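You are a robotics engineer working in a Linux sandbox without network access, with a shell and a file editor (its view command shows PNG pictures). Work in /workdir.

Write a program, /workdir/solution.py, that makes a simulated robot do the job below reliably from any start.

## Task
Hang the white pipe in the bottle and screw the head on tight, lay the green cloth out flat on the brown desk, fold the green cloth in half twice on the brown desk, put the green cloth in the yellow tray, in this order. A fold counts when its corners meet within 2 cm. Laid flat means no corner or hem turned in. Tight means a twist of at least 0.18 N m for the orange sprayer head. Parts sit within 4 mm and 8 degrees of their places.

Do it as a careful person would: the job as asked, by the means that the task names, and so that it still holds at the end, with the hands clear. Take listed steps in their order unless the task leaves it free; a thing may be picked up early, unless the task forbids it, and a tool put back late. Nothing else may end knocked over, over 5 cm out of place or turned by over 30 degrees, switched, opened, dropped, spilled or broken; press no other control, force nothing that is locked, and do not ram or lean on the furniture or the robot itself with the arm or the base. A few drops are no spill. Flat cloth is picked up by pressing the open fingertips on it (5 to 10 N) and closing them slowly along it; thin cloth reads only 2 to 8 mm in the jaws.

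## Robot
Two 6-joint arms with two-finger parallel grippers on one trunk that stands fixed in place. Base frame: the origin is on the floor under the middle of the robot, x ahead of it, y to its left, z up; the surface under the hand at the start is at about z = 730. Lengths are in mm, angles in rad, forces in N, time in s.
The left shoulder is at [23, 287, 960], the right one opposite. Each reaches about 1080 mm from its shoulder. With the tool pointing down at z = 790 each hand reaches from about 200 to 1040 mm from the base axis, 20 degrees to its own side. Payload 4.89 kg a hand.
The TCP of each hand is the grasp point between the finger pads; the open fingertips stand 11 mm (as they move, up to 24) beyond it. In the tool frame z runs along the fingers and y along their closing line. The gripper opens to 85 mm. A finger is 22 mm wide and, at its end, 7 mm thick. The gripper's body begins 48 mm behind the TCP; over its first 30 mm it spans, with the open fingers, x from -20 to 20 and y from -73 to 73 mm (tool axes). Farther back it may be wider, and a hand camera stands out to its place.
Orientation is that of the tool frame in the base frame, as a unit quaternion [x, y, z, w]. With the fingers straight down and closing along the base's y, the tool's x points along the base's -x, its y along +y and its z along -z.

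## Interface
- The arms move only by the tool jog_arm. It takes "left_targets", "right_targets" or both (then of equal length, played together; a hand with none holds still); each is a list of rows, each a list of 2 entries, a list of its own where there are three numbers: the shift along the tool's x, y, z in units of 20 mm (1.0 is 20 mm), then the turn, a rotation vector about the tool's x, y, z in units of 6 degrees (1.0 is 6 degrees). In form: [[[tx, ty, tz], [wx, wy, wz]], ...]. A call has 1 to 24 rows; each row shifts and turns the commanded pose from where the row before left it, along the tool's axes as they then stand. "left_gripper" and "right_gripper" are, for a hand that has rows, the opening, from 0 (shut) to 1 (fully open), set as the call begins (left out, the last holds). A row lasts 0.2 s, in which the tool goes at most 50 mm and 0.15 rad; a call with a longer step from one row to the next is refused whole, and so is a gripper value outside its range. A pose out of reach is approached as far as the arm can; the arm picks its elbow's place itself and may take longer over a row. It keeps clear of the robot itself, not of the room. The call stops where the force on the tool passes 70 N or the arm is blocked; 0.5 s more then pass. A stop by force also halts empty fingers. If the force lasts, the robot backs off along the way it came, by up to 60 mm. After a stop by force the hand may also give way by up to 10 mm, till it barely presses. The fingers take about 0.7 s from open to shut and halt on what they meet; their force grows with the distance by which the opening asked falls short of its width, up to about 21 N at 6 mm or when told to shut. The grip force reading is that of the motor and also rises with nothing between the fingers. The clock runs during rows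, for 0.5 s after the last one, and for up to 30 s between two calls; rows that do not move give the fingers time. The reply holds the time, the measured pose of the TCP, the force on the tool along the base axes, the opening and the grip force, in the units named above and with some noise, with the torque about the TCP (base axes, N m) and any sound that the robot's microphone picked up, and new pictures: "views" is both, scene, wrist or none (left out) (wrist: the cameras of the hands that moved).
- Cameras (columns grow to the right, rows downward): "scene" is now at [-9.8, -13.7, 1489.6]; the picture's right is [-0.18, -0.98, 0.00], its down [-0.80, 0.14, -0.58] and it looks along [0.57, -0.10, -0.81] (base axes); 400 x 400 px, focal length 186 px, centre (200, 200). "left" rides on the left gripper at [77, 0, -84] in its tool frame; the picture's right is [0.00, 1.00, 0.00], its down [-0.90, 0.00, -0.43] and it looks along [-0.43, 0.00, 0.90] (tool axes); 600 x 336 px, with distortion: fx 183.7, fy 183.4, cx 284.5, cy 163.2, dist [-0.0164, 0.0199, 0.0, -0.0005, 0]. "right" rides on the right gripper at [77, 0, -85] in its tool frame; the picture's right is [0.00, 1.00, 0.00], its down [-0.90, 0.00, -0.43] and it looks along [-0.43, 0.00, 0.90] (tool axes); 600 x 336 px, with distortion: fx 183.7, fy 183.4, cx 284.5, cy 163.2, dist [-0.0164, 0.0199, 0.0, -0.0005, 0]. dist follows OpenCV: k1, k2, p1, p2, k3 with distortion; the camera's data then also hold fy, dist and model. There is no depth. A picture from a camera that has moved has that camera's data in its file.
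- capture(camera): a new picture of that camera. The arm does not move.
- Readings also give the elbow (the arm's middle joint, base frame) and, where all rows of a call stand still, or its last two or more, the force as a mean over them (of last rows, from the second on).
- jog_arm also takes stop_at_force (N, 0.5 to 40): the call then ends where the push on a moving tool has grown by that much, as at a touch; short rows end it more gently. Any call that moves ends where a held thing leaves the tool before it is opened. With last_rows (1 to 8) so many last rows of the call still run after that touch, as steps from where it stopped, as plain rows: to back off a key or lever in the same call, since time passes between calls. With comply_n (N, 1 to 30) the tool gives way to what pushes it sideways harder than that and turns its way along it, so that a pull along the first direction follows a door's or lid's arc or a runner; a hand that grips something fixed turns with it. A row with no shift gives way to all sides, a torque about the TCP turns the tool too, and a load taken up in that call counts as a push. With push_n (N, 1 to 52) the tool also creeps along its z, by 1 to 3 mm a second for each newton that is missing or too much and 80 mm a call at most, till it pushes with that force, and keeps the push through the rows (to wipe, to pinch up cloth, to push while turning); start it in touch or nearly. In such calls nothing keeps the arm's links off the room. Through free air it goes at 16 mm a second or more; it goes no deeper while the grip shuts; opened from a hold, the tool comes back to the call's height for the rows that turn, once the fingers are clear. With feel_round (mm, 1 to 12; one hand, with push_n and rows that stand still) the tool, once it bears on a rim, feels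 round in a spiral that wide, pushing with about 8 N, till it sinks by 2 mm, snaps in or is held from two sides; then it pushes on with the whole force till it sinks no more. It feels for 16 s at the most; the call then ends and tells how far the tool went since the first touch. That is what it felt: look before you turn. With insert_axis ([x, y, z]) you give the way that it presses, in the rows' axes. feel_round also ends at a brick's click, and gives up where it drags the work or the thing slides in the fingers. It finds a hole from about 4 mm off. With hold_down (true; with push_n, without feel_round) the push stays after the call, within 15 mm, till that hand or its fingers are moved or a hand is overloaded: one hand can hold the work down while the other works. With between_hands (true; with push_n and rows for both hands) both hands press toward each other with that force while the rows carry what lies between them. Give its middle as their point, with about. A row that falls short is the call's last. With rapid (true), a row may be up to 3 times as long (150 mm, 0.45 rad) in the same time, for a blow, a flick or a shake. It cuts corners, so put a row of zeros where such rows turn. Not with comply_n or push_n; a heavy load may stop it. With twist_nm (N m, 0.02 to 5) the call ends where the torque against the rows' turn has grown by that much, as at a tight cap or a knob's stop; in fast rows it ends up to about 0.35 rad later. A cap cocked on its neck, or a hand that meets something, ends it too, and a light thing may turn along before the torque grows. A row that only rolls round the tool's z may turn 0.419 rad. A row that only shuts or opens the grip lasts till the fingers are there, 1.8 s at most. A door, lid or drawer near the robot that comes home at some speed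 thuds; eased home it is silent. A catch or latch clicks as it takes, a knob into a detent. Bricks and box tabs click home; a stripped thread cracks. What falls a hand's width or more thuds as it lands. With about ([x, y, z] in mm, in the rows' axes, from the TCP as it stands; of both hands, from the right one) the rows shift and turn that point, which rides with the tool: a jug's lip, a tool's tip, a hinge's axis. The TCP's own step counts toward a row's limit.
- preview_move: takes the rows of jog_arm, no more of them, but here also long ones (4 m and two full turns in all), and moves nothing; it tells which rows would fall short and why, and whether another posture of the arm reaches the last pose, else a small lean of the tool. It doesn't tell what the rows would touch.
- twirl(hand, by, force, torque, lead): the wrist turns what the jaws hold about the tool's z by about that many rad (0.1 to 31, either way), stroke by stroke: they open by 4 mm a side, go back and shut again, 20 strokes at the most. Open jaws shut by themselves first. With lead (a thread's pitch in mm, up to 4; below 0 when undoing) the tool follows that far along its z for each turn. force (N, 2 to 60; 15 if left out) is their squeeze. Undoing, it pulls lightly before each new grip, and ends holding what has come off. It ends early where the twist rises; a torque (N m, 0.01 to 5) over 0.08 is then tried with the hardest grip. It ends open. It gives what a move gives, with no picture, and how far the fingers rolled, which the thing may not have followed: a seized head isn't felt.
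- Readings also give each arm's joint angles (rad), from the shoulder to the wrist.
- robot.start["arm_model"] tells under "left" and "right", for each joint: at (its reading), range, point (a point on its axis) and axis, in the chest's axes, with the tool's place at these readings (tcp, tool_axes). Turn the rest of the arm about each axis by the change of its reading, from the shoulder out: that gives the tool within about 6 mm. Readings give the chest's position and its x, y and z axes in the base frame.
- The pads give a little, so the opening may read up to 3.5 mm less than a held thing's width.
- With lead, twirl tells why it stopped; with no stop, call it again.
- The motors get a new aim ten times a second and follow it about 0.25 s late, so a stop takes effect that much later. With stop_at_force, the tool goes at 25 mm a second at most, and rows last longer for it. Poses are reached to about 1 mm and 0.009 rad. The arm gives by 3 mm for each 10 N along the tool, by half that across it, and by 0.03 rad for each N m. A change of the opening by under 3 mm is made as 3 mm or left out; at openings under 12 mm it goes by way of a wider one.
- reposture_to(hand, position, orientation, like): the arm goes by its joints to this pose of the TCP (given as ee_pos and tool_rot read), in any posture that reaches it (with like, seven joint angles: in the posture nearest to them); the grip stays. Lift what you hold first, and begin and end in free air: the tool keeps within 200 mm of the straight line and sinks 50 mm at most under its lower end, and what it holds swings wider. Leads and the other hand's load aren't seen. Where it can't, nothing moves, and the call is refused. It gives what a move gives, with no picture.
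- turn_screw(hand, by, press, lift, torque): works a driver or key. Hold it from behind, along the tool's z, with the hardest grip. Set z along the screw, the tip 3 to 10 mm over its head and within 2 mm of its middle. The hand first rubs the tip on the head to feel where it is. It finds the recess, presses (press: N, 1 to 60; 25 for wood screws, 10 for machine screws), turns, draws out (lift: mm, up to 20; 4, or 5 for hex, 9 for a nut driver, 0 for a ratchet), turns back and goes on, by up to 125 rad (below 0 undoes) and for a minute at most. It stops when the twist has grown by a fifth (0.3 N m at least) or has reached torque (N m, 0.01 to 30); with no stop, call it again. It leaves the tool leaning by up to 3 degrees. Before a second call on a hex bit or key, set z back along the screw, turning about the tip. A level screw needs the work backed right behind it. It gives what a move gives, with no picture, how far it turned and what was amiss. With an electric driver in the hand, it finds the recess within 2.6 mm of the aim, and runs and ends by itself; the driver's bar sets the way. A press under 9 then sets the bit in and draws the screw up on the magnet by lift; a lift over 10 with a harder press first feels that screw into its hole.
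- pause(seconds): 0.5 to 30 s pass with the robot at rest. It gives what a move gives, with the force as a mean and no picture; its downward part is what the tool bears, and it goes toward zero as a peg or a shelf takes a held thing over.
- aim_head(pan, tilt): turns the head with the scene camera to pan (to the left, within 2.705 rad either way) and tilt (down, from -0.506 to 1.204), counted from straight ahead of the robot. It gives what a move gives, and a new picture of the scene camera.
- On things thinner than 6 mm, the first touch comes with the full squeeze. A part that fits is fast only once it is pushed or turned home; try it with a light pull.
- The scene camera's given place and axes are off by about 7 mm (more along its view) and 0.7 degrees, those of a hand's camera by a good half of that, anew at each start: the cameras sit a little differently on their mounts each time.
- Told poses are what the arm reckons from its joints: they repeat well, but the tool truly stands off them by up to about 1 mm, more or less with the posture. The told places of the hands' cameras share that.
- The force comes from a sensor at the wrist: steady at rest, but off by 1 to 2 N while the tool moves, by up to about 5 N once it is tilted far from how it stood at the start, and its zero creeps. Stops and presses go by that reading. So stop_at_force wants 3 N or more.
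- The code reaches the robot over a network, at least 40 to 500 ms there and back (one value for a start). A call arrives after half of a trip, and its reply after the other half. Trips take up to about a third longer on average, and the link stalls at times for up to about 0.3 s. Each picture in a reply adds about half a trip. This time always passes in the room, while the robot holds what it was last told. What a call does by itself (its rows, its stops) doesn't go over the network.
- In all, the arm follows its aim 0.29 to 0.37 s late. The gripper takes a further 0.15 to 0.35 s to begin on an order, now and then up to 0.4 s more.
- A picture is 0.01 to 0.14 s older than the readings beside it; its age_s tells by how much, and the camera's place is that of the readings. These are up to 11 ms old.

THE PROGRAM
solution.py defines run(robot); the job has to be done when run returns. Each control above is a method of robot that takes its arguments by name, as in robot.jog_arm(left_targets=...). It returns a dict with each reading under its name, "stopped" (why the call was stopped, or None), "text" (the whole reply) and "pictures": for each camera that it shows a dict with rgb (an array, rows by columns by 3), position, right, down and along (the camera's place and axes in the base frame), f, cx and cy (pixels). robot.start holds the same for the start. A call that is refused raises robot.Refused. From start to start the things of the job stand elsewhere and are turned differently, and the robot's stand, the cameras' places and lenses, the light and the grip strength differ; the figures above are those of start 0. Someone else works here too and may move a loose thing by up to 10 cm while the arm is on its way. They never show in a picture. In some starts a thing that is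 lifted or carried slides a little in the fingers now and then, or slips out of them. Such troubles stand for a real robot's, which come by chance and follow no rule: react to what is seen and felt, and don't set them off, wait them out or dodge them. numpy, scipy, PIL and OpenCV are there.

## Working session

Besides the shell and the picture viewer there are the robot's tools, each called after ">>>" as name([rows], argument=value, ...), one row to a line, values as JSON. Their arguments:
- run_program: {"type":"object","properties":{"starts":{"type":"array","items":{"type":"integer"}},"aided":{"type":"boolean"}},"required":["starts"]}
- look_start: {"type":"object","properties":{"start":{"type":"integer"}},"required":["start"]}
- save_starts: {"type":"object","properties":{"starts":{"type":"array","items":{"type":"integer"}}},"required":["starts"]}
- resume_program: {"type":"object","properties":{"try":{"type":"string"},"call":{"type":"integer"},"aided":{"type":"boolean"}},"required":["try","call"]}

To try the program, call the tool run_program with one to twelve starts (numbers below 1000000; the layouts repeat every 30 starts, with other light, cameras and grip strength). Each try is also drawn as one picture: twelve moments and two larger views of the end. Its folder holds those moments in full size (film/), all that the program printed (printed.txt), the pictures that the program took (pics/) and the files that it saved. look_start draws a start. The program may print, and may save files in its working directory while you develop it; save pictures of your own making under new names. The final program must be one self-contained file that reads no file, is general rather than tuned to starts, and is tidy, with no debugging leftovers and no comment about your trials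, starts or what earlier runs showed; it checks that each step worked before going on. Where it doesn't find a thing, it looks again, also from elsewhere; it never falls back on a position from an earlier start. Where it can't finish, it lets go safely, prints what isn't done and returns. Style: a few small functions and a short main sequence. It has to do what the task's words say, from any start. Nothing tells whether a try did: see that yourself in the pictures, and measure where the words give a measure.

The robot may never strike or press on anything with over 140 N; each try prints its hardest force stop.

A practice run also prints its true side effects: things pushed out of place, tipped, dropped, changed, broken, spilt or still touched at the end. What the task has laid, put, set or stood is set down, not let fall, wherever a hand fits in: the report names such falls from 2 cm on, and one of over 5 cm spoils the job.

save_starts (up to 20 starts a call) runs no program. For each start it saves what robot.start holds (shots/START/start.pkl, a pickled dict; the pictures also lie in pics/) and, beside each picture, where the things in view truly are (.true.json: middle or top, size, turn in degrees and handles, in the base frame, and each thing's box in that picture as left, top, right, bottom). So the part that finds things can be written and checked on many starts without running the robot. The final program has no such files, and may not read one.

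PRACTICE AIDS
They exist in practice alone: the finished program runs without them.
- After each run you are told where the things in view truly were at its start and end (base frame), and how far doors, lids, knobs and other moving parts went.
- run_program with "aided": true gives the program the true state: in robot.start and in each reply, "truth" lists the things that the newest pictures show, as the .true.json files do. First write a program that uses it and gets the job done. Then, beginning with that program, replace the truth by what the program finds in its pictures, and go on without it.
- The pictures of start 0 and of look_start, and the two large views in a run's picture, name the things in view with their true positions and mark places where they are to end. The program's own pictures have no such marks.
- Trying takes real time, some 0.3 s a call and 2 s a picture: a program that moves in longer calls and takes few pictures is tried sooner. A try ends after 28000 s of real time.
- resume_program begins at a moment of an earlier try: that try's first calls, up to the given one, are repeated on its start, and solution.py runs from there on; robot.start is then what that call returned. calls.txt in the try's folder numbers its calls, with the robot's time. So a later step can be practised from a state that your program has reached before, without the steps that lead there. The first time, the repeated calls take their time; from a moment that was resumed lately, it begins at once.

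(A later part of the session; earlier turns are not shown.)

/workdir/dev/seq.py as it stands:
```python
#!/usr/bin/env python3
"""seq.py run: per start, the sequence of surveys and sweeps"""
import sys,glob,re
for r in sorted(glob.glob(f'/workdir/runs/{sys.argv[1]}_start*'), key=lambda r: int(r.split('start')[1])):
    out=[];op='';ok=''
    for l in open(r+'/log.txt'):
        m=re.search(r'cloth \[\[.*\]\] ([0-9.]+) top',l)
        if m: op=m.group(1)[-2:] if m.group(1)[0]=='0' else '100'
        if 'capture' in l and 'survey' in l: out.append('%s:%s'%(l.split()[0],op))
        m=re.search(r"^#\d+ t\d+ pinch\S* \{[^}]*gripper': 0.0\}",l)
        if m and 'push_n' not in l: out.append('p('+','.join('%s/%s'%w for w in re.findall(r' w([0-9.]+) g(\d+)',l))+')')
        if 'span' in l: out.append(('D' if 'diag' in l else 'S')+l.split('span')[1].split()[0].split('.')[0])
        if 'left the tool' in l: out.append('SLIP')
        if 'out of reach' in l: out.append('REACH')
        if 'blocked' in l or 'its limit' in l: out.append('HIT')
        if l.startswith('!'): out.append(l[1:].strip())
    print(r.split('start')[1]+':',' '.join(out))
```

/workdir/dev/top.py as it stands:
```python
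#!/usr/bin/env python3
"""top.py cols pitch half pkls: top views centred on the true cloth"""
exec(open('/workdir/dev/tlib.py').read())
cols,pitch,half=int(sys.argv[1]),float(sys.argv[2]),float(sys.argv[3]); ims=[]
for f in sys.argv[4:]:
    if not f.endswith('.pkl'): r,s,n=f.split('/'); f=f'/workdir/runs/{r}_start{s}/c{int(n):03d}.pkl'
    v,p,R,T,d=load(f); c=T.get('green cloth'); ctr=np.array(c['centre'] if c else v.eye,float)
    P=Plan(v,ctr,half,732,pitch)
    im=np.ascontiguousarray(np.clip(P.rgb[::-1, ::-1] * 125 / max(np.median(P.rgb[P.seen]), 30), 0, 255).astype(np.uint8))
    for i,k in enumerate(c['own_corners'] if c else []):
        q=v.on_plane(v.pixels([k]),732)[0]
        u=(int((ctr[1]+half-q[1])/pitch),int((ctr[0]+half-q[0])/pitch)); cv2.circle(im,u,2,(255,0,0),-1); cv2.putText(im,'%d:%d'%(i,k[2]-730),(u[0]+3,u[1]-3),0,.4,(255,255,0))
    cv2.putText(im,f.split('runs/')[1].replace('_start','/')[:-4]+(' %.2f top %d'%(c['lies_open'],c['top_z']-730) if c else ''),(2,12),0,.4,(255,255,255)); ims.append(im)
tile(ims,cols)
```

>>> run_program(starts=[0,1,3,4,5,6,7,8,9,11,13,14], aided=true)

```text
start 0: the program ran to its end; ended at 234 s after 97 calls; force stops 0; side effects: none; picture: runs/033_start0/film.png
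truly, at the start (base frame, mm): small bottle middle [513.0, -252.0, 809.0], turned 88.0 degrees; suction pipe middle [563.0, -395.0, 741.0], turned 88.0 degrees; orange sprayer head middle [613.0, -270.0, 764.0], turned 88.0 degrees; green cloth middle [594.0, 196.0, 753.0], its own corners [[619.0, 189.0, 734.0], [629.0, 97.0, 747.0], [576.0, 127.0, 737.0], [641.0, 296.0, 732.0]], 19% lying open; brown desk top [613.0, -95.0, 730.0], turned -90.0 degrees; round tray top [566.0, -333.0, 734.0], turned 88.0 degrees; yellow tray middle [566.0, -333.0, 756.0], turned 88.0 degrees
truly, at the end (base frame, mm): small bottle middle [513.0, -252.0, 809.0], turned 88.0 degrees; suction pipe middle [563.0, -395.0, 741.0], turned 88.0 degrees; orange sprayer head middle [613.0, -270.0, 764.0], turned 88.0 degrees; green cloth middle [603.0, 5.0, 740.0], its own corners [[687.0, -58.0, 735.0], [669.0, -62.0, 731.0], [594.0, 99.0, 731.0], [658.0, -54.0, 737.0]], 26% lying open; brown desk top [613.0, -95.0, 730.0], turned -90.0 degrees; round tray top [566.0, -333.0, 734.0], turned 88.0 degrees; yellow tray middle [566.0, -333.0, 756.0], turned 88.0 degrees

start 1: the program ran to its end; ended at 248 s after 97 calls; force stops 0; side effects: none; picture: runs/033_start1/film.png
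truly, at the start (base frame, mm): small bottle middle [596.0, -223.0, 809.0], turned 64.0 degrees; suction pipe middle [582.0, -373.0, 741.0], turned 64.0 degrees; orange sprayer head middle [679.0, -281.0, 764.0], turned 64.0 degrees; green cloth middle [634.0, 144.0, 752.0], its own corners [[660.0, 129.0, 731.0], [658.0, 44.0, 746.0], [577.0, 119.0, 761.0], [695.0, 241.0, 732.0]], 22% lying open; brown desk top [713.0, -145.0, 730.0], turned -90.0 degrees; round tray top [610.0, -319.0, 734.0], turned 64.0 degrees; yellow tray middle [610.0, -319.0, 756.0], turned 64.0 degrees
truly, at the end (base frame, mm): small bottle middle [596.0, -223.0, 809.0], turned 64.0 degrees; suction pipe middle [582.0, -373.0, 741.0], turned 64.0 degrees; orange sprayer head middle [679.0, -281.0, 764.0], turned 64.0 degrees; green cloth middle [618.0, -4.0, 740.0], its own corners [[698.0, -84.0, 734.0], [665.0, -71.0, 731.0], [586.0, 86.0, 733.0], [657.0, -122.0, 735.0]], 28% lying open; brown desk top [713.0, -145.0, 730.0], turned -90.0 degrees; round tray top [610.0, -319.0, 734.0], turned 64.0 degrees; yellow tray middle [610.0, -319.0, 756.0], turned 64.0 degrees

start 3: the program ran to its end; ended at 339 s after 139 calls; force stops 0; side effects: none; picture: runs/033_start3/film.png
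truly, at the start (base frame, mm): small bottle middle [558.0, -317.0, 809.0], turned 136.0 degrees; suction pipe middle [698.0, -375.0, 741.0], turned 136.0 degrees; orange sprayer head middle [639.0, -255.0, 764.0], turned 136.0 degrees; green cloth middle [583.0, 212.0, 752.0], its own corners [[627.0, 196.0, 731.0], [616.0, 111.0, 741.0], [529.0, 259.0, 733.0], [650.0, 283.0, 731.0]], 23% lying open; brown desk top [663.0, -95.0, 730.0], turned -90.0 degrees; round tray top [654.0, -332.0, 734.0], turned 136.0 degrees; yellow tray middle [654.0, -332.0, 756.0], turned 136.0 degrees
truly, at the end (base frame, mm): small bottle middle [558.0, -317.0, 809.0], turned 136.0 degrees; suction pipe middle [698.0, -375.0, 741.0], turned 136.0 degrees; orange sprayer head middle [639.0, -255.0, 764.0], turned 136.0 degrees; green cloth middle [614.0, -29.0, 742.0], its own corners [[684.0, -105.0, 734.0], [700.0, 21.0, 735.0], [647.0, -98.0, 731.0], [684.0, -101.0, 731.0]], 27% lying open; brown desk top [663.0, -95.0, 730.0], turned -90.0 degrees; yellow tray middle [654.0, -332.0, 756.0], turned 136.0 degrees

start 4: the program ran to its end; ended at 253 s after 98 calls; force stops 0; side effects: none; picture: runs/033_start4/film.png
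truly, at the start (base frame, mm): small bottle middle [617.0, -131.0, 809.0], turned 142.0 degrees; suction pipe middle [762.0, -175.0, 741.0], turned 142.0 degrees; orange sprayer head middle [690.0, -62.0, 764.0], turned 142.0 degrees; green cloth middle [713.0, 280.0, 752.0], its own corners [[749.0, 276.0, 732.0], [725.0, 177.0, 756.0], [671.0, 238.0, 731.0], [751.0, 386.0, 732.0]], 20% lying open; brown desk top [713.0, 5.0, 730.0], turned -90.0 degrees; round tray top [714.0, -137.0, 734.0], turned 142.0 degrees; yellow tray middle [714.0, -137.0, 756.0], turned 142.0 degrees
truly, at the end (base frame, mm): small bottle middle [617.0, -131.0, 809.0], turned 142.0 degrees; suction pipe middle [762.0, -175.0, 741.0], turned 142.0 degrees; orange sprayer head middle [690.0, -62.0, 764.0], turned 142.0 degrees; green cloth middle [629.0, 146.0, 744.0], its own corners [[695.0, 113.0, 751.0], [742.0, 150.0, 751.0], [651.0, 253.0, 743.0], [667.0, 126.0, 744.0]], 24% lying open; brown desk top [713.0, 5.0, 730.0], turned -90.0 degrees; round tray top [714.0, -137.0, 734.0], turned 142.0 degrees; yellow tray middle [714.0, -137.0, 756.0], turned 142.0 degrees

start 5: the program ran to its end; ended at 219 s after 96 calls; force stops 0; side effects: none; picture: runs/033_start5/film.png
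truly, at the start (base frame, mm): small bottle middle [686.0, -351.0, 809.0], turned -155.0 degrees; suction pipe middle [792.0, -243.0, 741.0], turned -155.0 degrees; orange sprayer head middle [658.0, -254.0, 764.0], turned -155.0 degrees; green cloth middle [691.0, 148.0, 754.0], its own corners [[717.0, 156.0, 735.0], [756.0, 76.0, 739.0], [649.0, 138.0, 787.0], [696.0, 270.0, 731.0]], 23% lying open; brown desk top [713.0, -145.0, 730.0], turned -90.0 degrees; round tray top [736.0, -268.0, 734.0], turned -155.0 degrees; yellow tray middle [736.0, -268.0, 756.0], turned -155.0 degrees
truly, at the end (base frame, mm): small bottle middle [686.0, -351.0, 809.0], turned -155.0 degrees; suction pipe middle [792.0, -243.0, 741.0], turned -155.0 degrees; orange sprayer head middle [658.0, -254.0, 764.0], turned -155.0 degrees; green cloth middle [623.0, 11.0, 742.0], its own corners [[577.0, -47.0, 749.0], [731.0, -59.0, 732.0], [723.0, 95.0, 731.0], [572.0, -37.0, 756.0]], 33% lying open; brown desk top [713.0, -145.0, 730.0], turned -90.0 degrees; round tray top [736.0, -268.0, 734.0], turned -155.0 degrees; yellow tray middle [736.0, -268.0, 756.0], turned -155.0 degrees

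start 6: the program ran to its end; ended at 244 s after 97 calls; force stops 0; side effects: none; picture: runs/033_start6/film.png
truly, at the start (base frame, mm): small bottle middle [437.0, -352.0, 809.0], turned -162.0 degrees; suction pipe middle [555.0, -257.0, 741.0], turned -162.0 degrees; orange sprayer head middle [421.0, -253.0, 764.0], turned -162.0 degrees; green cloth middle [584.0, 294.0, 752.0], its own corners [[612.0, 296.0, 731.0], [642.0, 221.0, 745.0], [592.0, 204.0, 731.0], [602.0, 397.0, 731.0]], 20% lying open; brown desk top [613.0, -45.0, 730.0], turned -90.0 degrees; round tray top [496.0, -275.0, 734.0], turned -162.0 degrees; yellow tray middle [496.0, -275.0, 756.0], turned -162.0 degrees
truly, at the end (base frame, mm): small bottle middle [437.0, -352.0, 809.0], turned -162.0 degrees; suction pipe middle [555.0, -257.0, 741.0], turned -162.0 degrees; orange sprayer head middle [421.0, -253.0, 764.0], turned -162.0 degrees; green cloth middle [582.0, 9.0, 745.0], its own corners [[650.0, -45.0, 731.0], [561.0, -70.0, 731.0], [570.0, 97.0, 735.0], [656.0, -76.0, 735.0]], 24% lying open; brown desk top [613.0, -45.0, 730.0], turned -90.0 degrees; round tray top [496.0, -275.0, 734.0], turned -162.0 degrees; yellow tray middle [496.0, -275.0, 756.0], turned -162.0 degrees

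start 7: the program ran to its end; ended at 219 s after 97 calls; force stops 0; side effects: none; picture: runs/033_start7/film.png
truly, at the start (base frame, mm): small bottle middle [754.0, -464.0, 809.0], turned -93.0 degrees; suction pipe middle [706.0, -320.0, 741.0], turned -93.0 degrees; orange sprayer head middle [654.0, -444.0, 764.0], turned -93.0 degrees; green cloth middle [571.0, 212.0, 749.0], its own corners [[601.0, 203.0, 731.0], [627.0, 126.0, 739.0], [527.0, 196.0, 766.0], [609.0, 335.0, 732.0]], 23% lying open; brown desk top [663.0, -45.0, 730.0], turned -90.0 degrees; round tray top [702.0, -382.0, 734.0], turned -93.0 degrees; yellow tray middle [702.0, -382.0, 756.0], turned -93.0 degrees
truly, at the end (base frame, mm): small bottle middle [754.0, -464.0, 809.0], turned -93.0 degrees; suction pipe middle [706.0, -320.0, 741.0], turned -93.0 degrees; orange sprayer head middle [654.0, -444.0, 764.0], turned -93.0 degrees; green cloth middle [602.0, -22.0, 737.0], its own corners [[662.0, -87.0, 731.0], [687.0, -67.0, 731.0], [659.0, -85.0, 772.0], [663.0, -99.0, 736.0]], 27% lying open; brown desk top [663.0, -45.0, 730.0], turned -90.0 degrees; round tray top [702.0, -382.0, 734.0], turned -93.0 degrees; yellow tray middle [702.0, -382.0, 756.0], turned -93.0 degrees

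start 8: the program ran to its end; ended at 228 s after 96 calls; force stops 0; side effects: none; picture: runs/033_start8/film.png
truly, at the start (base frame, mm): small bottle middle [666.0, -435.0, 809.0], turned -93.0 degrees; suction pipe middle [618.0, -291.0, 741.0], turned -93.0 degrees; orange sprayer head middle [567.0, -415.0, 764.0], turned -93.0 degrees; green cloth middle [707.0, 222.0, 753.0], its own corners [[738.0, 220.0, 731.0], [760.0, 141.0, 742.0], [659.0, 180.0, 755.0], [739.0, 330.0, 732.0]], 21% lying open; brown desk top [713.0, -45.0, 730.0], turned -90.0 degrees; round tray top [615.0, -352.0, 734.0], turned -93.0 degrees; yellow tray middle [615.0, -352.0, 756.0], turned -93.0 degrees
truly, at the end (base frame, mm): small bottle middle [666.0, -435.0, 809.0], turned -93.0 degrees; suction pipe middle [618.0, -291.0, 741.0], turned -93.0 degrees; orange sprayer head middle [567.0, -415.0, 764.0], turned -93.0 degrees; green cloth middle [596.0, -19.0, 742.0], its own corners [[650.0, -104.0, 734.0], [652.0, 9.0, 732.0], [645.0, -93.0, 747.0], [634.0, -117.0, 745.0]], 22% lying open; brown desk top [713.0, -45.0, 730.0], turned -90.0 degrees; round tray top [615.0, -352.0, 734.0], turned -93.0 degrees; yellow tray middle [615.0, -352.0, 756.0], turned -93.0 degrees

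start 9: the program ran to its end; ended at 224 s after 97 calls; force stops 0; side effects: none; picture: runs/033_start9/film.png
truly, at the start (base frame, mm): small bottle middle [610.0, -424.0, 809.0], turned 165.0 degrees; suction pipe middle [761.0, -408.0, 741.0], turned 165.0 degrees; orange sprayer head middle [650.0, -331.0, 764.0], turned 165.0 degrees; green cloth middle [602.0, 219.0, 749.0], its own corners [[633.0, 225.0, 731.0], [660.0, 147.0, 740.0], [547.0, 193.0, 748.0], [613.0, 328.0, 731.0]], 22% lying open; brown desk top [613.0, -45.0, 730.0], turned -90.0 degrees; round tray top [701.0, -391.0, 734.0], turned 165.0 degrees; yellow tray middle [701.0, -391.0, 756.0], turned 165.0 degrees
truly, at the end (base frame, mm): small bottle middle [610.0, -424.0, 809.0], turned 165.0 degrees; suction pipe middle [761.0, -408.0, 741.0], turned 165.0 degrees; orange sprayer head middle [650.0, -331.0, 764.0], turned 165.0 degrees; green cloth middle [618.0, 13.0, 741.0], its own corners [[731.0, -44.0, 733.0], [691.0, -51.0, 733.0], [519.0, 24.0, 731.0], [622.0, -70.0, 731.0]], 30% lying open; brown desk top [613.0, -45.0, 730.0], turned -90.0 degrees; round tray top [701.0, -391.0, 734.0], turned 165.0 degrees; yellow tray middle [701.0, -391.0, 756.0], turned 165.0 degrees

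start 11: the program ran to its end; ended at 231 s after 96 calls; force stops 0; side effects: none; picture: runs/033_start11/film.png
truly, at the start (base frame, mm): small bottle middle [690.0, -290.0, 809.0], turned -34.0 degrees; suction pipe middle [542.0, -256.0, 741.0], turned -34.0 degrees; orange sprayer head middle [622.0, -364.0, 764.0], turned -34.0 degrees; green cloth middle [595.0, 271.0, 751.0], its own corners [[631.0, 279.0, 733.0], [664.0, 188.0, 757.0], [587.0, 191.0, 731.0], [611.0, 375.0, 732.0]], 21% lying open; brown desk top [663.0, 5.0, 730.0], turned -90.0 degrees; round tray top [593.0, -291.0, 734.0], turned -34.0 degrees; yellow tray middle [593.0, -291.0, 756.0], turned -34.0 degrees
truly, at the end (base frame, mm): small bottle middle [690.0, -290.0, 809.0], turned -34.0 degrees; suction pipe middle [542.0, -256.0, 741.0], turned -34.0 degrees; orange sprayer head middle [622.0, -364.0, 764.0], turned -34.0 degrees; green cloth middle [468.0, 41.0, 746.0], its own corners [[384.0, -34.0, 731.0], [457.0, -57.0, 733.0], [418.0, -50.0, 731.0], [456.0, 93.0, 731.0]], 24% lying open; brown desk top [663.0, 5.0, 730.0], turned -90.0 degrees; round tray top [593.0, -291.0, 734.0], turned -34.0 degrees; yellow tray middle [593.0, -291.0, 756.0], turned -34.0 degrees

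start 13: the program ran to its end; ended at 400 s after 151 calls; force stops 0; side effects: none; picture: runs/033_start13/film.png
truly, at the start (base frame, mm): small bottle middle [652.0, -375.0, 809.0], turned 79.0 degrees; suction pipe middle [677.0, -525.0, 741.0], turned 79.0 degrees; orange sprayer head middle [747.0, -410.0, 764.0], turned 79.0 degrees; green cloth middle [632.0, 118.0, 747.0], its own corners [[664.0, 131.0, 731.0], [702.0, 34.0, 758.0], [634.0, 27.0, 731.0], [644.0, 222.0, 732.0]], 22% lying open; brown desk top [613.0, -145.0, 730.0], turned -90.0 degrees; round tray top [690.0, -465.0, 734.0], turned 79.0 degrees
truly, at the end (base frame, mm): small bottle middle [652.0, -375.0, 809.0], turned 79.0 degrees; suction pipe middle [677.0, -525.0, 741.0], turned 79.0 degrees; orange sprayer head middle [747.0, -410.0, 764.0], turned 79.0 degrees; green cloth middle [661.0, 159.0, 734.0], its own corners [[556.0, 331.0, 731.0], [743.0, 281.0, 745.0], [774.0, 3.0, 735.0], [516.0, 17.0, 734.0]], 85% lying open; brown desk top [613.0, -145.0, 730.0], turned -90.0 degrees; round tray top [690.0, -465.0, 734.0], turned 79.0 degrees

start 14: the program ran to its end; ended at 334 s after 122 calls; force stops 0; side effects: none; picture: runs/033_start14/film.png
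truly, at the start (base frame, mm): small bottle middle [813.0, -188.0, 809.0], turned 10.0 degrees; suction pipe middle [682.0, -265.0, 741.0], turned 10.0 degrees; orange sprayer head middle [814.0, -289.0, 764.0], turned 10.0 degrees; green cloth middle [648.0, 342.0, 751.0], its own corners [[664.0, 322.0, 731.0], [677.0, 253.0, 740.0], [669.0, 350.0, 776.0], [697.0, 434.0, 731.0]], 23% lying open; brown desk top [713.0, 5.0, 730.0], turned -90.0 degrees; round tray top [743.0, -255.0, 734.0], turned 10.0 degrees; yellow tray middle [743.0, -255.0, 756.0], turned 10.0 degrees
truly, at the end (base frame, mm): small bottle middle [813.0, -188.0, 809.0], turned 10.0 degrees; suction pipe middle [682.0, -265.0, 741.0], turned 10.0 degrees; orange sprayer head middle [814.0, -289.0, 764.0], turned 10.0 degrees; green cloth middle [531.0, 4.0, 740.0], its own corners [[447.0, 12.0, 731.0], [477.0, -76.0, 731.0], [470.0, -79.0, 732.0], [478.0, -62.0, 747.0]], 26% lying open; brown desk top [713.0, 5.0, 730.0], turned -90.0 degrees; round tray top [743.0, -255.0, 734.0], turned 10.0 degrees; yellow tray middle [743.0, -255.0, 756.0], turned 10.0 degrees
```

```bash
cd /workdir/dev; cat > sq.sh <<'E'
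#!/bin/bash
# sq.sh run: compact sequence; part after '|' only with a second argument
python3 /workdir/dev/seq.py $1 | sed -e 's/p(\([0-9.]*\)\/[0-9]*)/p\1/g' -e "s/'//g" -e 's/, /,/g' | if [ -n "$2" ]; then sed -e 's/}.*|/} /' -e 's/ p([^)]*)//g' -e 's/#[0-9]*:[0-9]* //g'; else cat; fi
E
chmod +x sq.sh; ./sq.sh 033 1 | cut -c1-900;  W=12 python3 sheet.py 033 6 2.1 175
```

```text
0: {side: 18,lean: 0,two: True,tilt: 0,bias: 15}  p 2.80 2.50 moved -17 seen 0 moved -21 held [33,312,311,315,317,36] z [10,4,5,9] F1 [15,308,308,314,314,22] z [18,4,5,22] iron [12,308,310,314,316,11] z [11,2,3,14] [138x314 g8 a45] p 2.80 2.00 moved -21 seen -2 held [11,45,39,51,42,23] z [4,2,6,19] F2 [11,45,56,51,60,19] z [4,1,5,8] iron [10,45,53,50,55,21] z [4,1,5,12] [145x128 g22 a18] p2.5 p 2.50 air [18,183,183,179,187,157] z [6,1,1,143] T [18,182,29,177,14,165] z [5,1,1,7] [136x178 g50 a22]
1: {side: 36,lean: 0,two: True,tilt: 0,bias: 15}  p 2.30 2.30 moved -21 seen 0 moved -22 held [37,306,302,314,313,40] z [9,1,1,9] F1 [25,306,304,314,312,22] z [23,1,1,21] iron [17,302,301,312,312,12] z [9,1,1,13] [136x316 g12 a45] p 2.30 10.70 moved -16 seen 3 held [13,135,47,138,54,90] z [12,1,9,17] F2 [11,130,17,133,25,126] z [9,1,8,25] iron [10,130,16,133,23,127] z [7,1,8,23] [138x133 g20 a19] p2.0 p 2.00 air [34,204,176,177,165,165] z [4,1,1,138] T [35,203,55,175,51,219] z [4,1,3,5] [167x170 g51 a24]
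3: {side: 36,lean: 0.5,two: True,tilt: 0,bias: 40}  p 2.30 2.30 moved -28 seen 1 moved -17 held [53,336,292,312,273,55] z [13,1,1,24] F1 [28,332,290,311,268,47] z [16,1,1,1] iron [25,335,293,312,270,54] z [10,1,1,1] [140x328 g26 a47] p 2.30 7.60 moved -11 seen 17 held [147,72,31,180,167,44] z [11,17,1,1] REACH F2 [179,49,15,178,168,45] z [10,18,1,1] iron [179,47,9,178,170,47] z [4,18,1,1] [152x171 g40 a24] p3.6 p 3.60 air [140,48,22,138,129,35] z [146,6,136,135] T [127,37,5,130,123,37] z [4,5,1,1] [173x174 g46 a26]
4: {side: 18,lean: 0,two: True,tilt: 0,bias: 40}  p 2.40 2.40 moved -18 seen 1 moved -22 held [31,312,315,313,318,35] z [9,6,1,9] F1 [16,308,313,311,316,25] z [17,1,1,22] iron [12,308,314,311,317,17] z [11,1,1,17] [135x311 g10 a45] p 2.40 3.60 moved -33 seen -2 held [28,139,52,141,53,88] z [8,3,22,14] F2 [28,140,60,143,65,80] z [8,3,19,9] iron [28,138,41,142,46,97] z [8,3,19,9] [158x122 g23 a18] p3.2 p 3.20 air [152,128,24,105,153,124] z [135,16,8,126] T [59,146,31,137,79,129] z [21,21,13,14] [157x164 g45 a22]
5: {side: 36,lean: 0,two: False,tilt: 0,bias: 40}  p 2.40 2.40 moved -20 seen 0 moved -24 held [33,307,301,313,310,40] z [11,6,12,8] F1 [48,309,305,312,314,46] z [8,5,12,9] iron [52,310,306,309,314,54] z [5,4,6,5] [136x318 g12 a45] p9.9 p 9.90 moved -10 seen 4 held [55,199,38,177,67,171] z [5,5,1,20] F2 [57,202,21,178,69,199] z [4,5,1,20] iron [57,202,21,178,69,199] z [4,5,1,20] [161x253 g66 a32] p2.4 p 2.40 air [200,170,11,147,210,181] z [137,3,1,148] T [155,204,13,154,162,202] z [19,2,1,26] [162x225 g59 a30]
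6: {side: 18,lean: 0.5,two: True,tilt: 0.06,bias: 15}  p 2.40 2.40 moved -20 seen -2 moved -19 held [34,310,313,312,318,38] z [10,1,1,8] F1 [20,309,313,312,317,25] z [20,1,1,20] iron [12,309,313,313,317,15] z [12,1,1,15] [136x314 g9 a46] p 2.40 2.90 moved -13 seen -1 held [5,158,34,157,37,132] z [4,1,9,18] F2 [6,157,13,156,19,153] z [5,1,9,17] iron [6,157,9,156,15,157] z [5,1,9,14] [140x135 g16 a20] p2.4 p 2.40 air [187,145,26,158,207,171] z [122,1,1,146] T [92,163,31,167,95,193] z [1,1,5,5] [141x173 g48 a21]
7: {side: 36,lean: 0.5,two: True,tilt: 0.06,bias: 15}  p 2.50 2.20 moved -18 seen -2 moved -19 held [62,317,301,311,303,41] z [30,1,1,12] F1 [8,315,304,311,301,28] z [6,1,1,24] iron [6,316,306,311,301,17] z [3,1,1,14] [136x320 g13 a45] p 5.00 13.00 moved -13 seen 7 held [7,45,45,41,41,8] z [5,2,15,19] F2 [7,22,10,25,17,17] z [3,1,21,12] iron [7,16,8,21,15,13] z [3,1,15,8] [138x129 g13 a19] p3.2 p 3.20 air [171,35,20,204,188,22] z [139,7,161,158] T [32,41,13,52,40,38] z [1,1,42,6] [149x126 g24 a19]
8: {side: 18,lean: 0,two: False,tilt: 0.06,bias: 15}  p 2.30 2.30 moved -21 seen -2 moved -23 held [32,314,307,317,312,29] z [8,4,1,10] F1 [7,315,310,314,309,20] z [11,4,1,20] iron [3,314,310,314,310,14] z [6,4,1,13] [139x318 g11 a46] p2.7 p 2.70 moved -17 seen 3 held [4,54,66,52,65,20] z [7,4,22,26] F2 [4,30,22,28,22,31] z [7,4,9,18] iron [4,28,24,27,23,15] z [6,3,17,17] [140x135 g13 a20] p3.9 p 3.90 air [154,26,24,172,172,16] z [153,2,169,172] T [113,17,22,103,127,26] z [4,2,17,15] [137x139 g55 a16]
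9: {side: 36,lean: 0,two: True,tilt: 0.06,bias: 40}  p 2.40 2.40 moved -17 seen 4 moved -22 held [34,315,309,313,310,39] z [9,6,1,9] F1 [18,313,308,313,308,24] z [20,3,1,22] iron [9,312,310,313,311,15] z [11,2,1,16] [136x314 g9 a45] p 2.70 2.70 moved -31 seen 1 held [13,158,48,161,52,112] z [9,2,25,24] F2 [12,158,35,159,28,149] z [10,2,25,14] iron [12,156,40,157,29,155] z [10,2,22,1] [154x141 g39 a19] p2.7 p 2.70 air [40,223,192,189,178,173] z [3,4,1,133] T [40,222,112,187,71,139] z [3,3,1,1] [179x177 g79 a24]
11: {side: 36,lean: 0.5,two: False,tilt: 0.06,bias: 40}  p 2.40 2.80 moved -24 seen 4 moved -20 held [274,261,58,33,273,254] z [5,8,19,21] F1 [273,252,53,35,277,254] z [5,8,33,7] iron [272,231,28,55,274,236] z [3,8,2,20] [125x277 g26 a35] p2.8 p 2.80 moved -3 seen 17 held [265,232,206,47,65,55] z [5,8,4,28] F2 [268,237,255,45,31,60] z [4,7,6,18] iron [268,240,256,42,32,61] z [4,6,5,16] [118x254 g60 a27] p2.4 p 2.40 air [183,186,141,44,142,158] z [2,140,154,1] T [76,37,145,39,150,147] z [1,3,1,1] [123x202 g33 a22]
13: {side: 36,lean: 0,two: True,tilt: 0,bias: 15} clean p2.8 tip p4.3 S334 B2/0 p2.4 S208 REACH [303x233 g44 a66] clean p2.4 hem2/0 p4.8 S307 B2/1 p3.6 S284 [138x285 g64 a30] p10.4 tip p2.0 S290 B3/1 p2.0 S268 [227x308 g52 a65] p3.2 p2.4 S276 [250x311 g31 a81]
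14: {side: 18,lean: 0.5,two: False,tilt: 0,bias: 15}  p 2.30 2.30 moved -15 seen 13 moved -21 held [37,316,297,311,294,31] z [4,8,9,1] F1 [15,314,297,311,295,30] z [3,17,27,1] iron [12,317,297,316,296,25] z [1,13,6,1] [135x311 g8 a45] p6.5 p 6.50 moved -14 seen 0 held [9,45,41,40,39,18] z [1,10,26,8] F2 [6,14,31,11,27,26] z [1,7,14,21] iron [6,9,22,8,17,17] z [1,7,7,21] [138x132 g11 a19] p3.0 p 3.00 air [147,160,168,13,37,37] z [1,147,160,159] T [92,93,81,7,21,24] z [1,1,2,17] [152x126 g17 a19]
```

View /workdir/tmp/m.png

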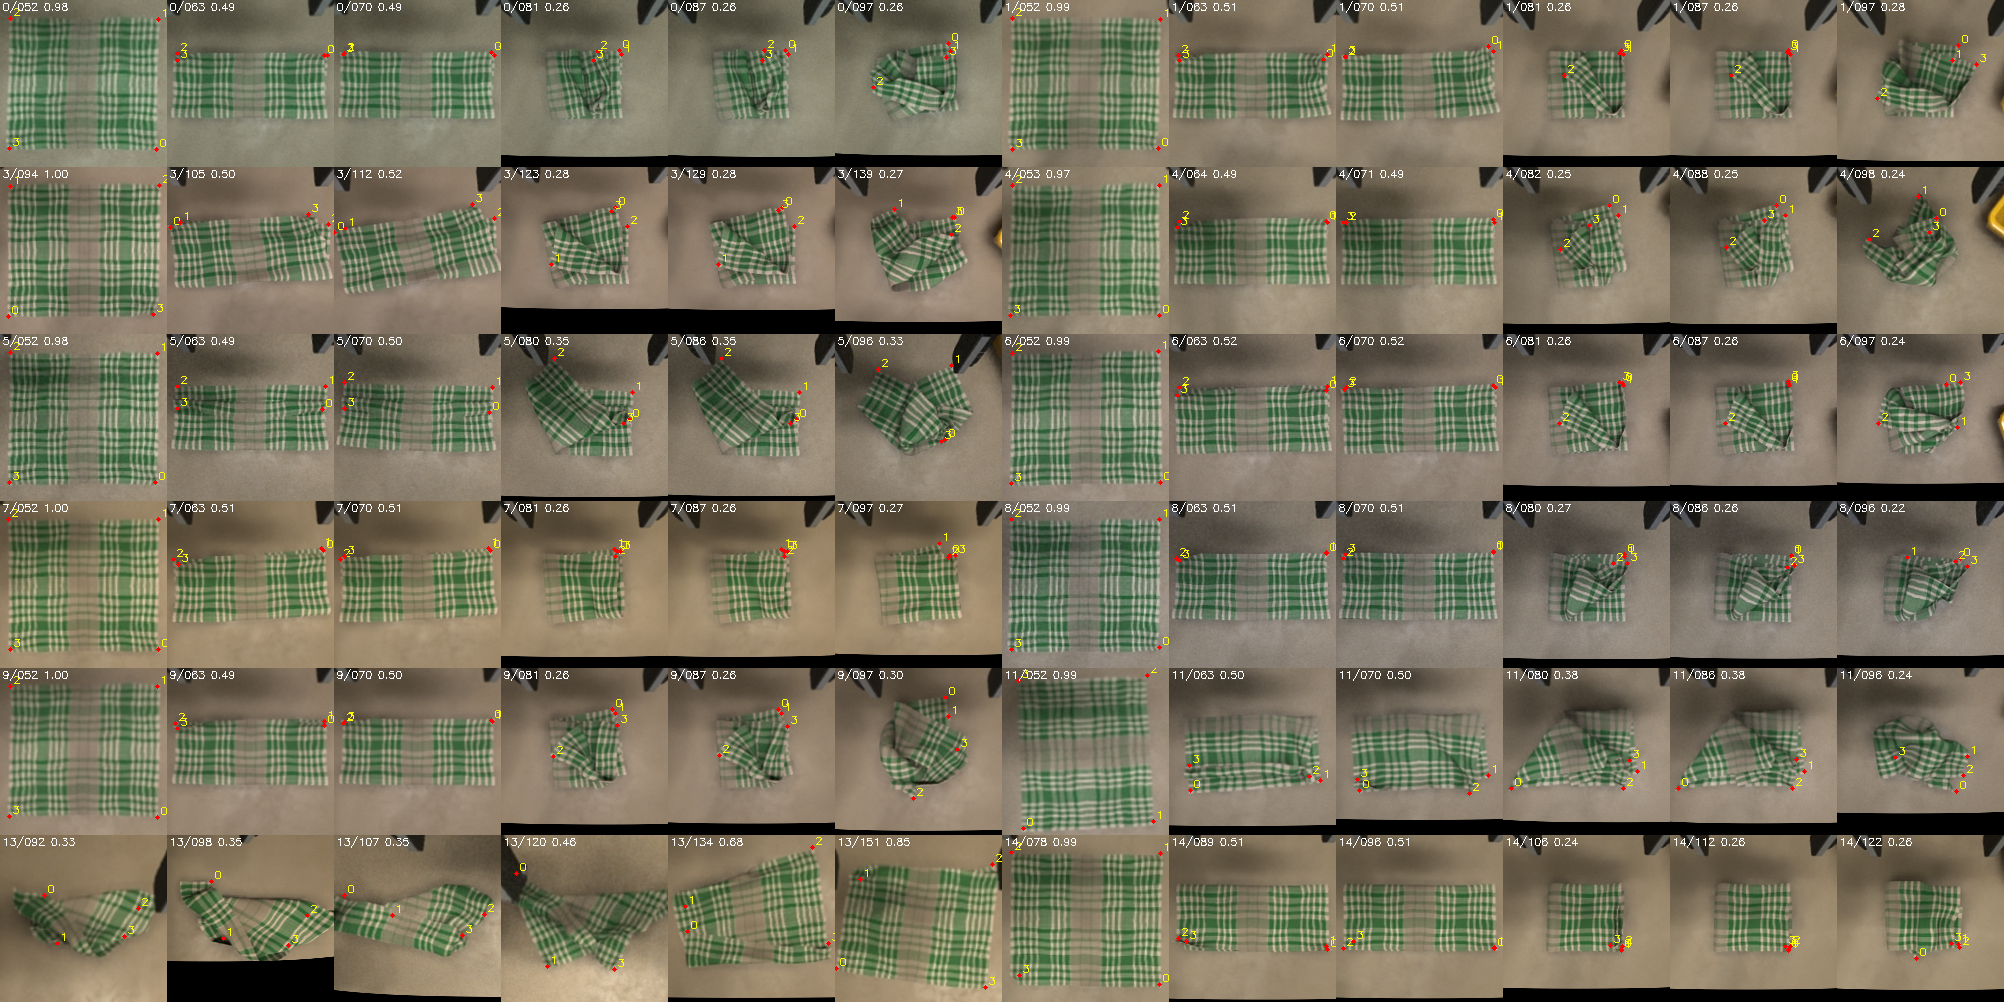

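```bash
cd /workdir/dev
for s in 4 9 0; do echo == $s; sed -n '/touch_down<pinch<fold_once/,/! F1/p' /workdir/runs/032_start$s/log.txt | grep -v '^#' | uniq | cut -c1-120; done; python3 zc.py 2>&1 | head -3; cat zc.py
```

```text
== 4
      = cloth [[393, 89, 731], [666, 88, 736], [670, 394, 731], [399, 401, 733]] 0.98 top 740
      = cloth [[394, 103, 731], [666, 103, 736], [649, 416, 731], [424, 414, 735]] 0.94 top 747
      = cloth [[394, 104, 731], [666, 103, 736], [651, 415, 731], [425, 414, 735]] 0.94 top 752
      = cloth [[394, 104, 731], [666, 103, 736], [651, 416, 731], [425, 414, 735]] 0.93 top 752
      = cloth [[413, 96, 731], [646, 95, 736], [653, 410, 731], [423, 411, 733]] 0.87 top 752
      = cloth [[413, 96, 731], [647, 96, 736], [653, 410, 731], [423, 411, 733]] 0.87 top 753
      = cloth [[642, 94, 765], [652, 101, 766], [657, 410, 766], [632, 401, 782]] 0.14 top 899
      = cloth [[652, 96, 763], [658, 101, 765], [660, 410, 764], [638, 406, 780]] 0.12 top 899
span 278.40
      = cloth [[604, 97, 733], [606, 99, 737], [611, 412, 731], [580, 413, 731]] 0.45 top 783
      = cloth [[589, 97, 733], [589, 99, 737], [591, 413, 731], [564, 413, 731]] 0.48 top 751
      = cloth [[589, 97, 733], [590, 99, 737], [595, 410, 731], [560, 412, 731]] 0.49 top 753
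      = cloth [[589, 97, 733], [590, 99, 737], [596, 410, 731], [560, 412, 731]] 0.49 top 757
! [137x305 g15 a44]
! F1 [4, 36]
== 9
      = cloth [[399, -77, 739], [667, -77, 745], [652, 235, 731], [422, 235, 731]] 0.93 top 745
      = cloth [[402, -79, 739], [671, -65, 743], [632, 243, 731], [420, 233, 731]] 0.91 top 747
      = cloth [[423, -88, 739], [654, -72, 744], [636, 239, 731], [414, 225, 731]] 0.85 top 748
      = cloth [[425, -89, 739], [657, -70, 744], [635, 240, 731], [414, 225, 731]] 0.86 top 752
      = cloth [[643, -82, 769], [666, -62, 771], [633, 240, 778], [631, 225, 778]] 0.17 top 899
      = cloth [[637, -84, 765], [659, -65, 768], [631, 240, 778], [628, 226, 775]] 0.17 top 898
span 280.00
      = cloth [[598, -88, 736], [602, -66, 749], [591, 244, 736], [604, 224, 744]] 0.44 top 781
      = cloth [[584, -84, 736], [586, -62, 750], [566, 245, 737], [581, 227, 743]] 0.48 top 754
      = cloth [[583, -84, 736], [585, -62, 750], [566, 245, 735], [582, 227, 742]] 0.48 top 755
      = cloth [[583, -84, 736], [585, -62, 750], [569, 246, 736], [584, 227, 743]] 0.49 top 762
! [136x318 g26 a43]
! F1 [25, 26]
== 0
      = cloth [[397, -80, 731], [668, -75, 746], [653, 235, 734], [423, 230, 731]] 0.95 top 748
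      = cloth [[397, -80, 731], [668, -75, 746], [654, 235, 734], [423, 230, 731]] 0.95 top 752
      = cloth [[418, -89, 731], [648, -81, 746], [657, 228, 734], [421, 227, 731]] 0.89 top 753
      = cloth [[416, -86, 731], [648, -81, 746], [657, 228, 734], [421, 227, 731]] 0.89 top 753
      = cloth [[645, -88, 768], [663, -71, 771], [668, 216, 766], [651, 214, 771]] 0.14 top 901
      = cloth [[652, -90, 764], [670, -77, 771], [663, 223, 764], [649, 220, 770]] 0.11 top 900
span 278.43
      = cloth [[603, -93, 732], [604, -81, 748], [607, 226, 741], [603, 222, 736]] 0.44 top 783
      = cloth [[589, -92, 732], [587, -80, 748], [590, 226, 742], [587, 222, 736]] 0.49 top 752
      = cloth [[589, -91, 732], [587, -80, 748], [591, 226, 742], [588, 222, 736]] 0.50 top 748
! [138x310 g11 a46]
! F1 [7, 19]
Traceback (most recent call last):
  File "/workdir/dev/zc.py", line 4, in <module>
    ims=[]; half=float(sys.argv[2])
#!/usr/bin/env python3
"""zc.py cols half run/start/call:corner ... zoom on corners"""
exec(open('/workdir/dev/tlib.py').read())
ims=[]; half=float(sys.argv[2])
for a in sys.argv[3:]:
    f,i=a.split(':'); r,s,n=f.split('/'); v,p,R,T,d=load(f'/workdir/runs/{r}_start{s}/c{int(n):03d}.pkl'); K=np.array(T['green cloth']['own_corners']); i=int(i)
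    ctr=K[i]+unit(K.mean(0)-K[i])*20; pitch=half/75
    Q=Plan(v,ctr,half,732,pitch); im=np.ascontiguousarray(np.clip(Q.rgb[::-1, ::-1] * 125 / np.median(Q.rgb[Q.seen]), 0, 255).astype(np.uint8))
    cv2.circle(im,(int((ctr[1]+half-K[i][1])/pitch),int((ctr[0]+half-K[i][0])/pitch)),2,(255,0,0),-1)
    cv2.putText(im,a[4:]+' z%d'%(K[i][2]-730),(2,12),0,.4,(255,255,255)); cv2.putText(im,'%d %d'%(dist(K[i],K[i-1]),dist(K[i],K[i-3])),(2,145),0,.4,(255,255,255)); ims.append(im)
tile(ims,int(sys.argv[1]))
```

```bash
cd /workdir/dev; python3 top.py 4 0.75 185 032/4/53 032/4/70 032/9/52 032/9/69 033/7/81 033/14/112 033/14/122 032/6/86
```

```text
(no output)
```

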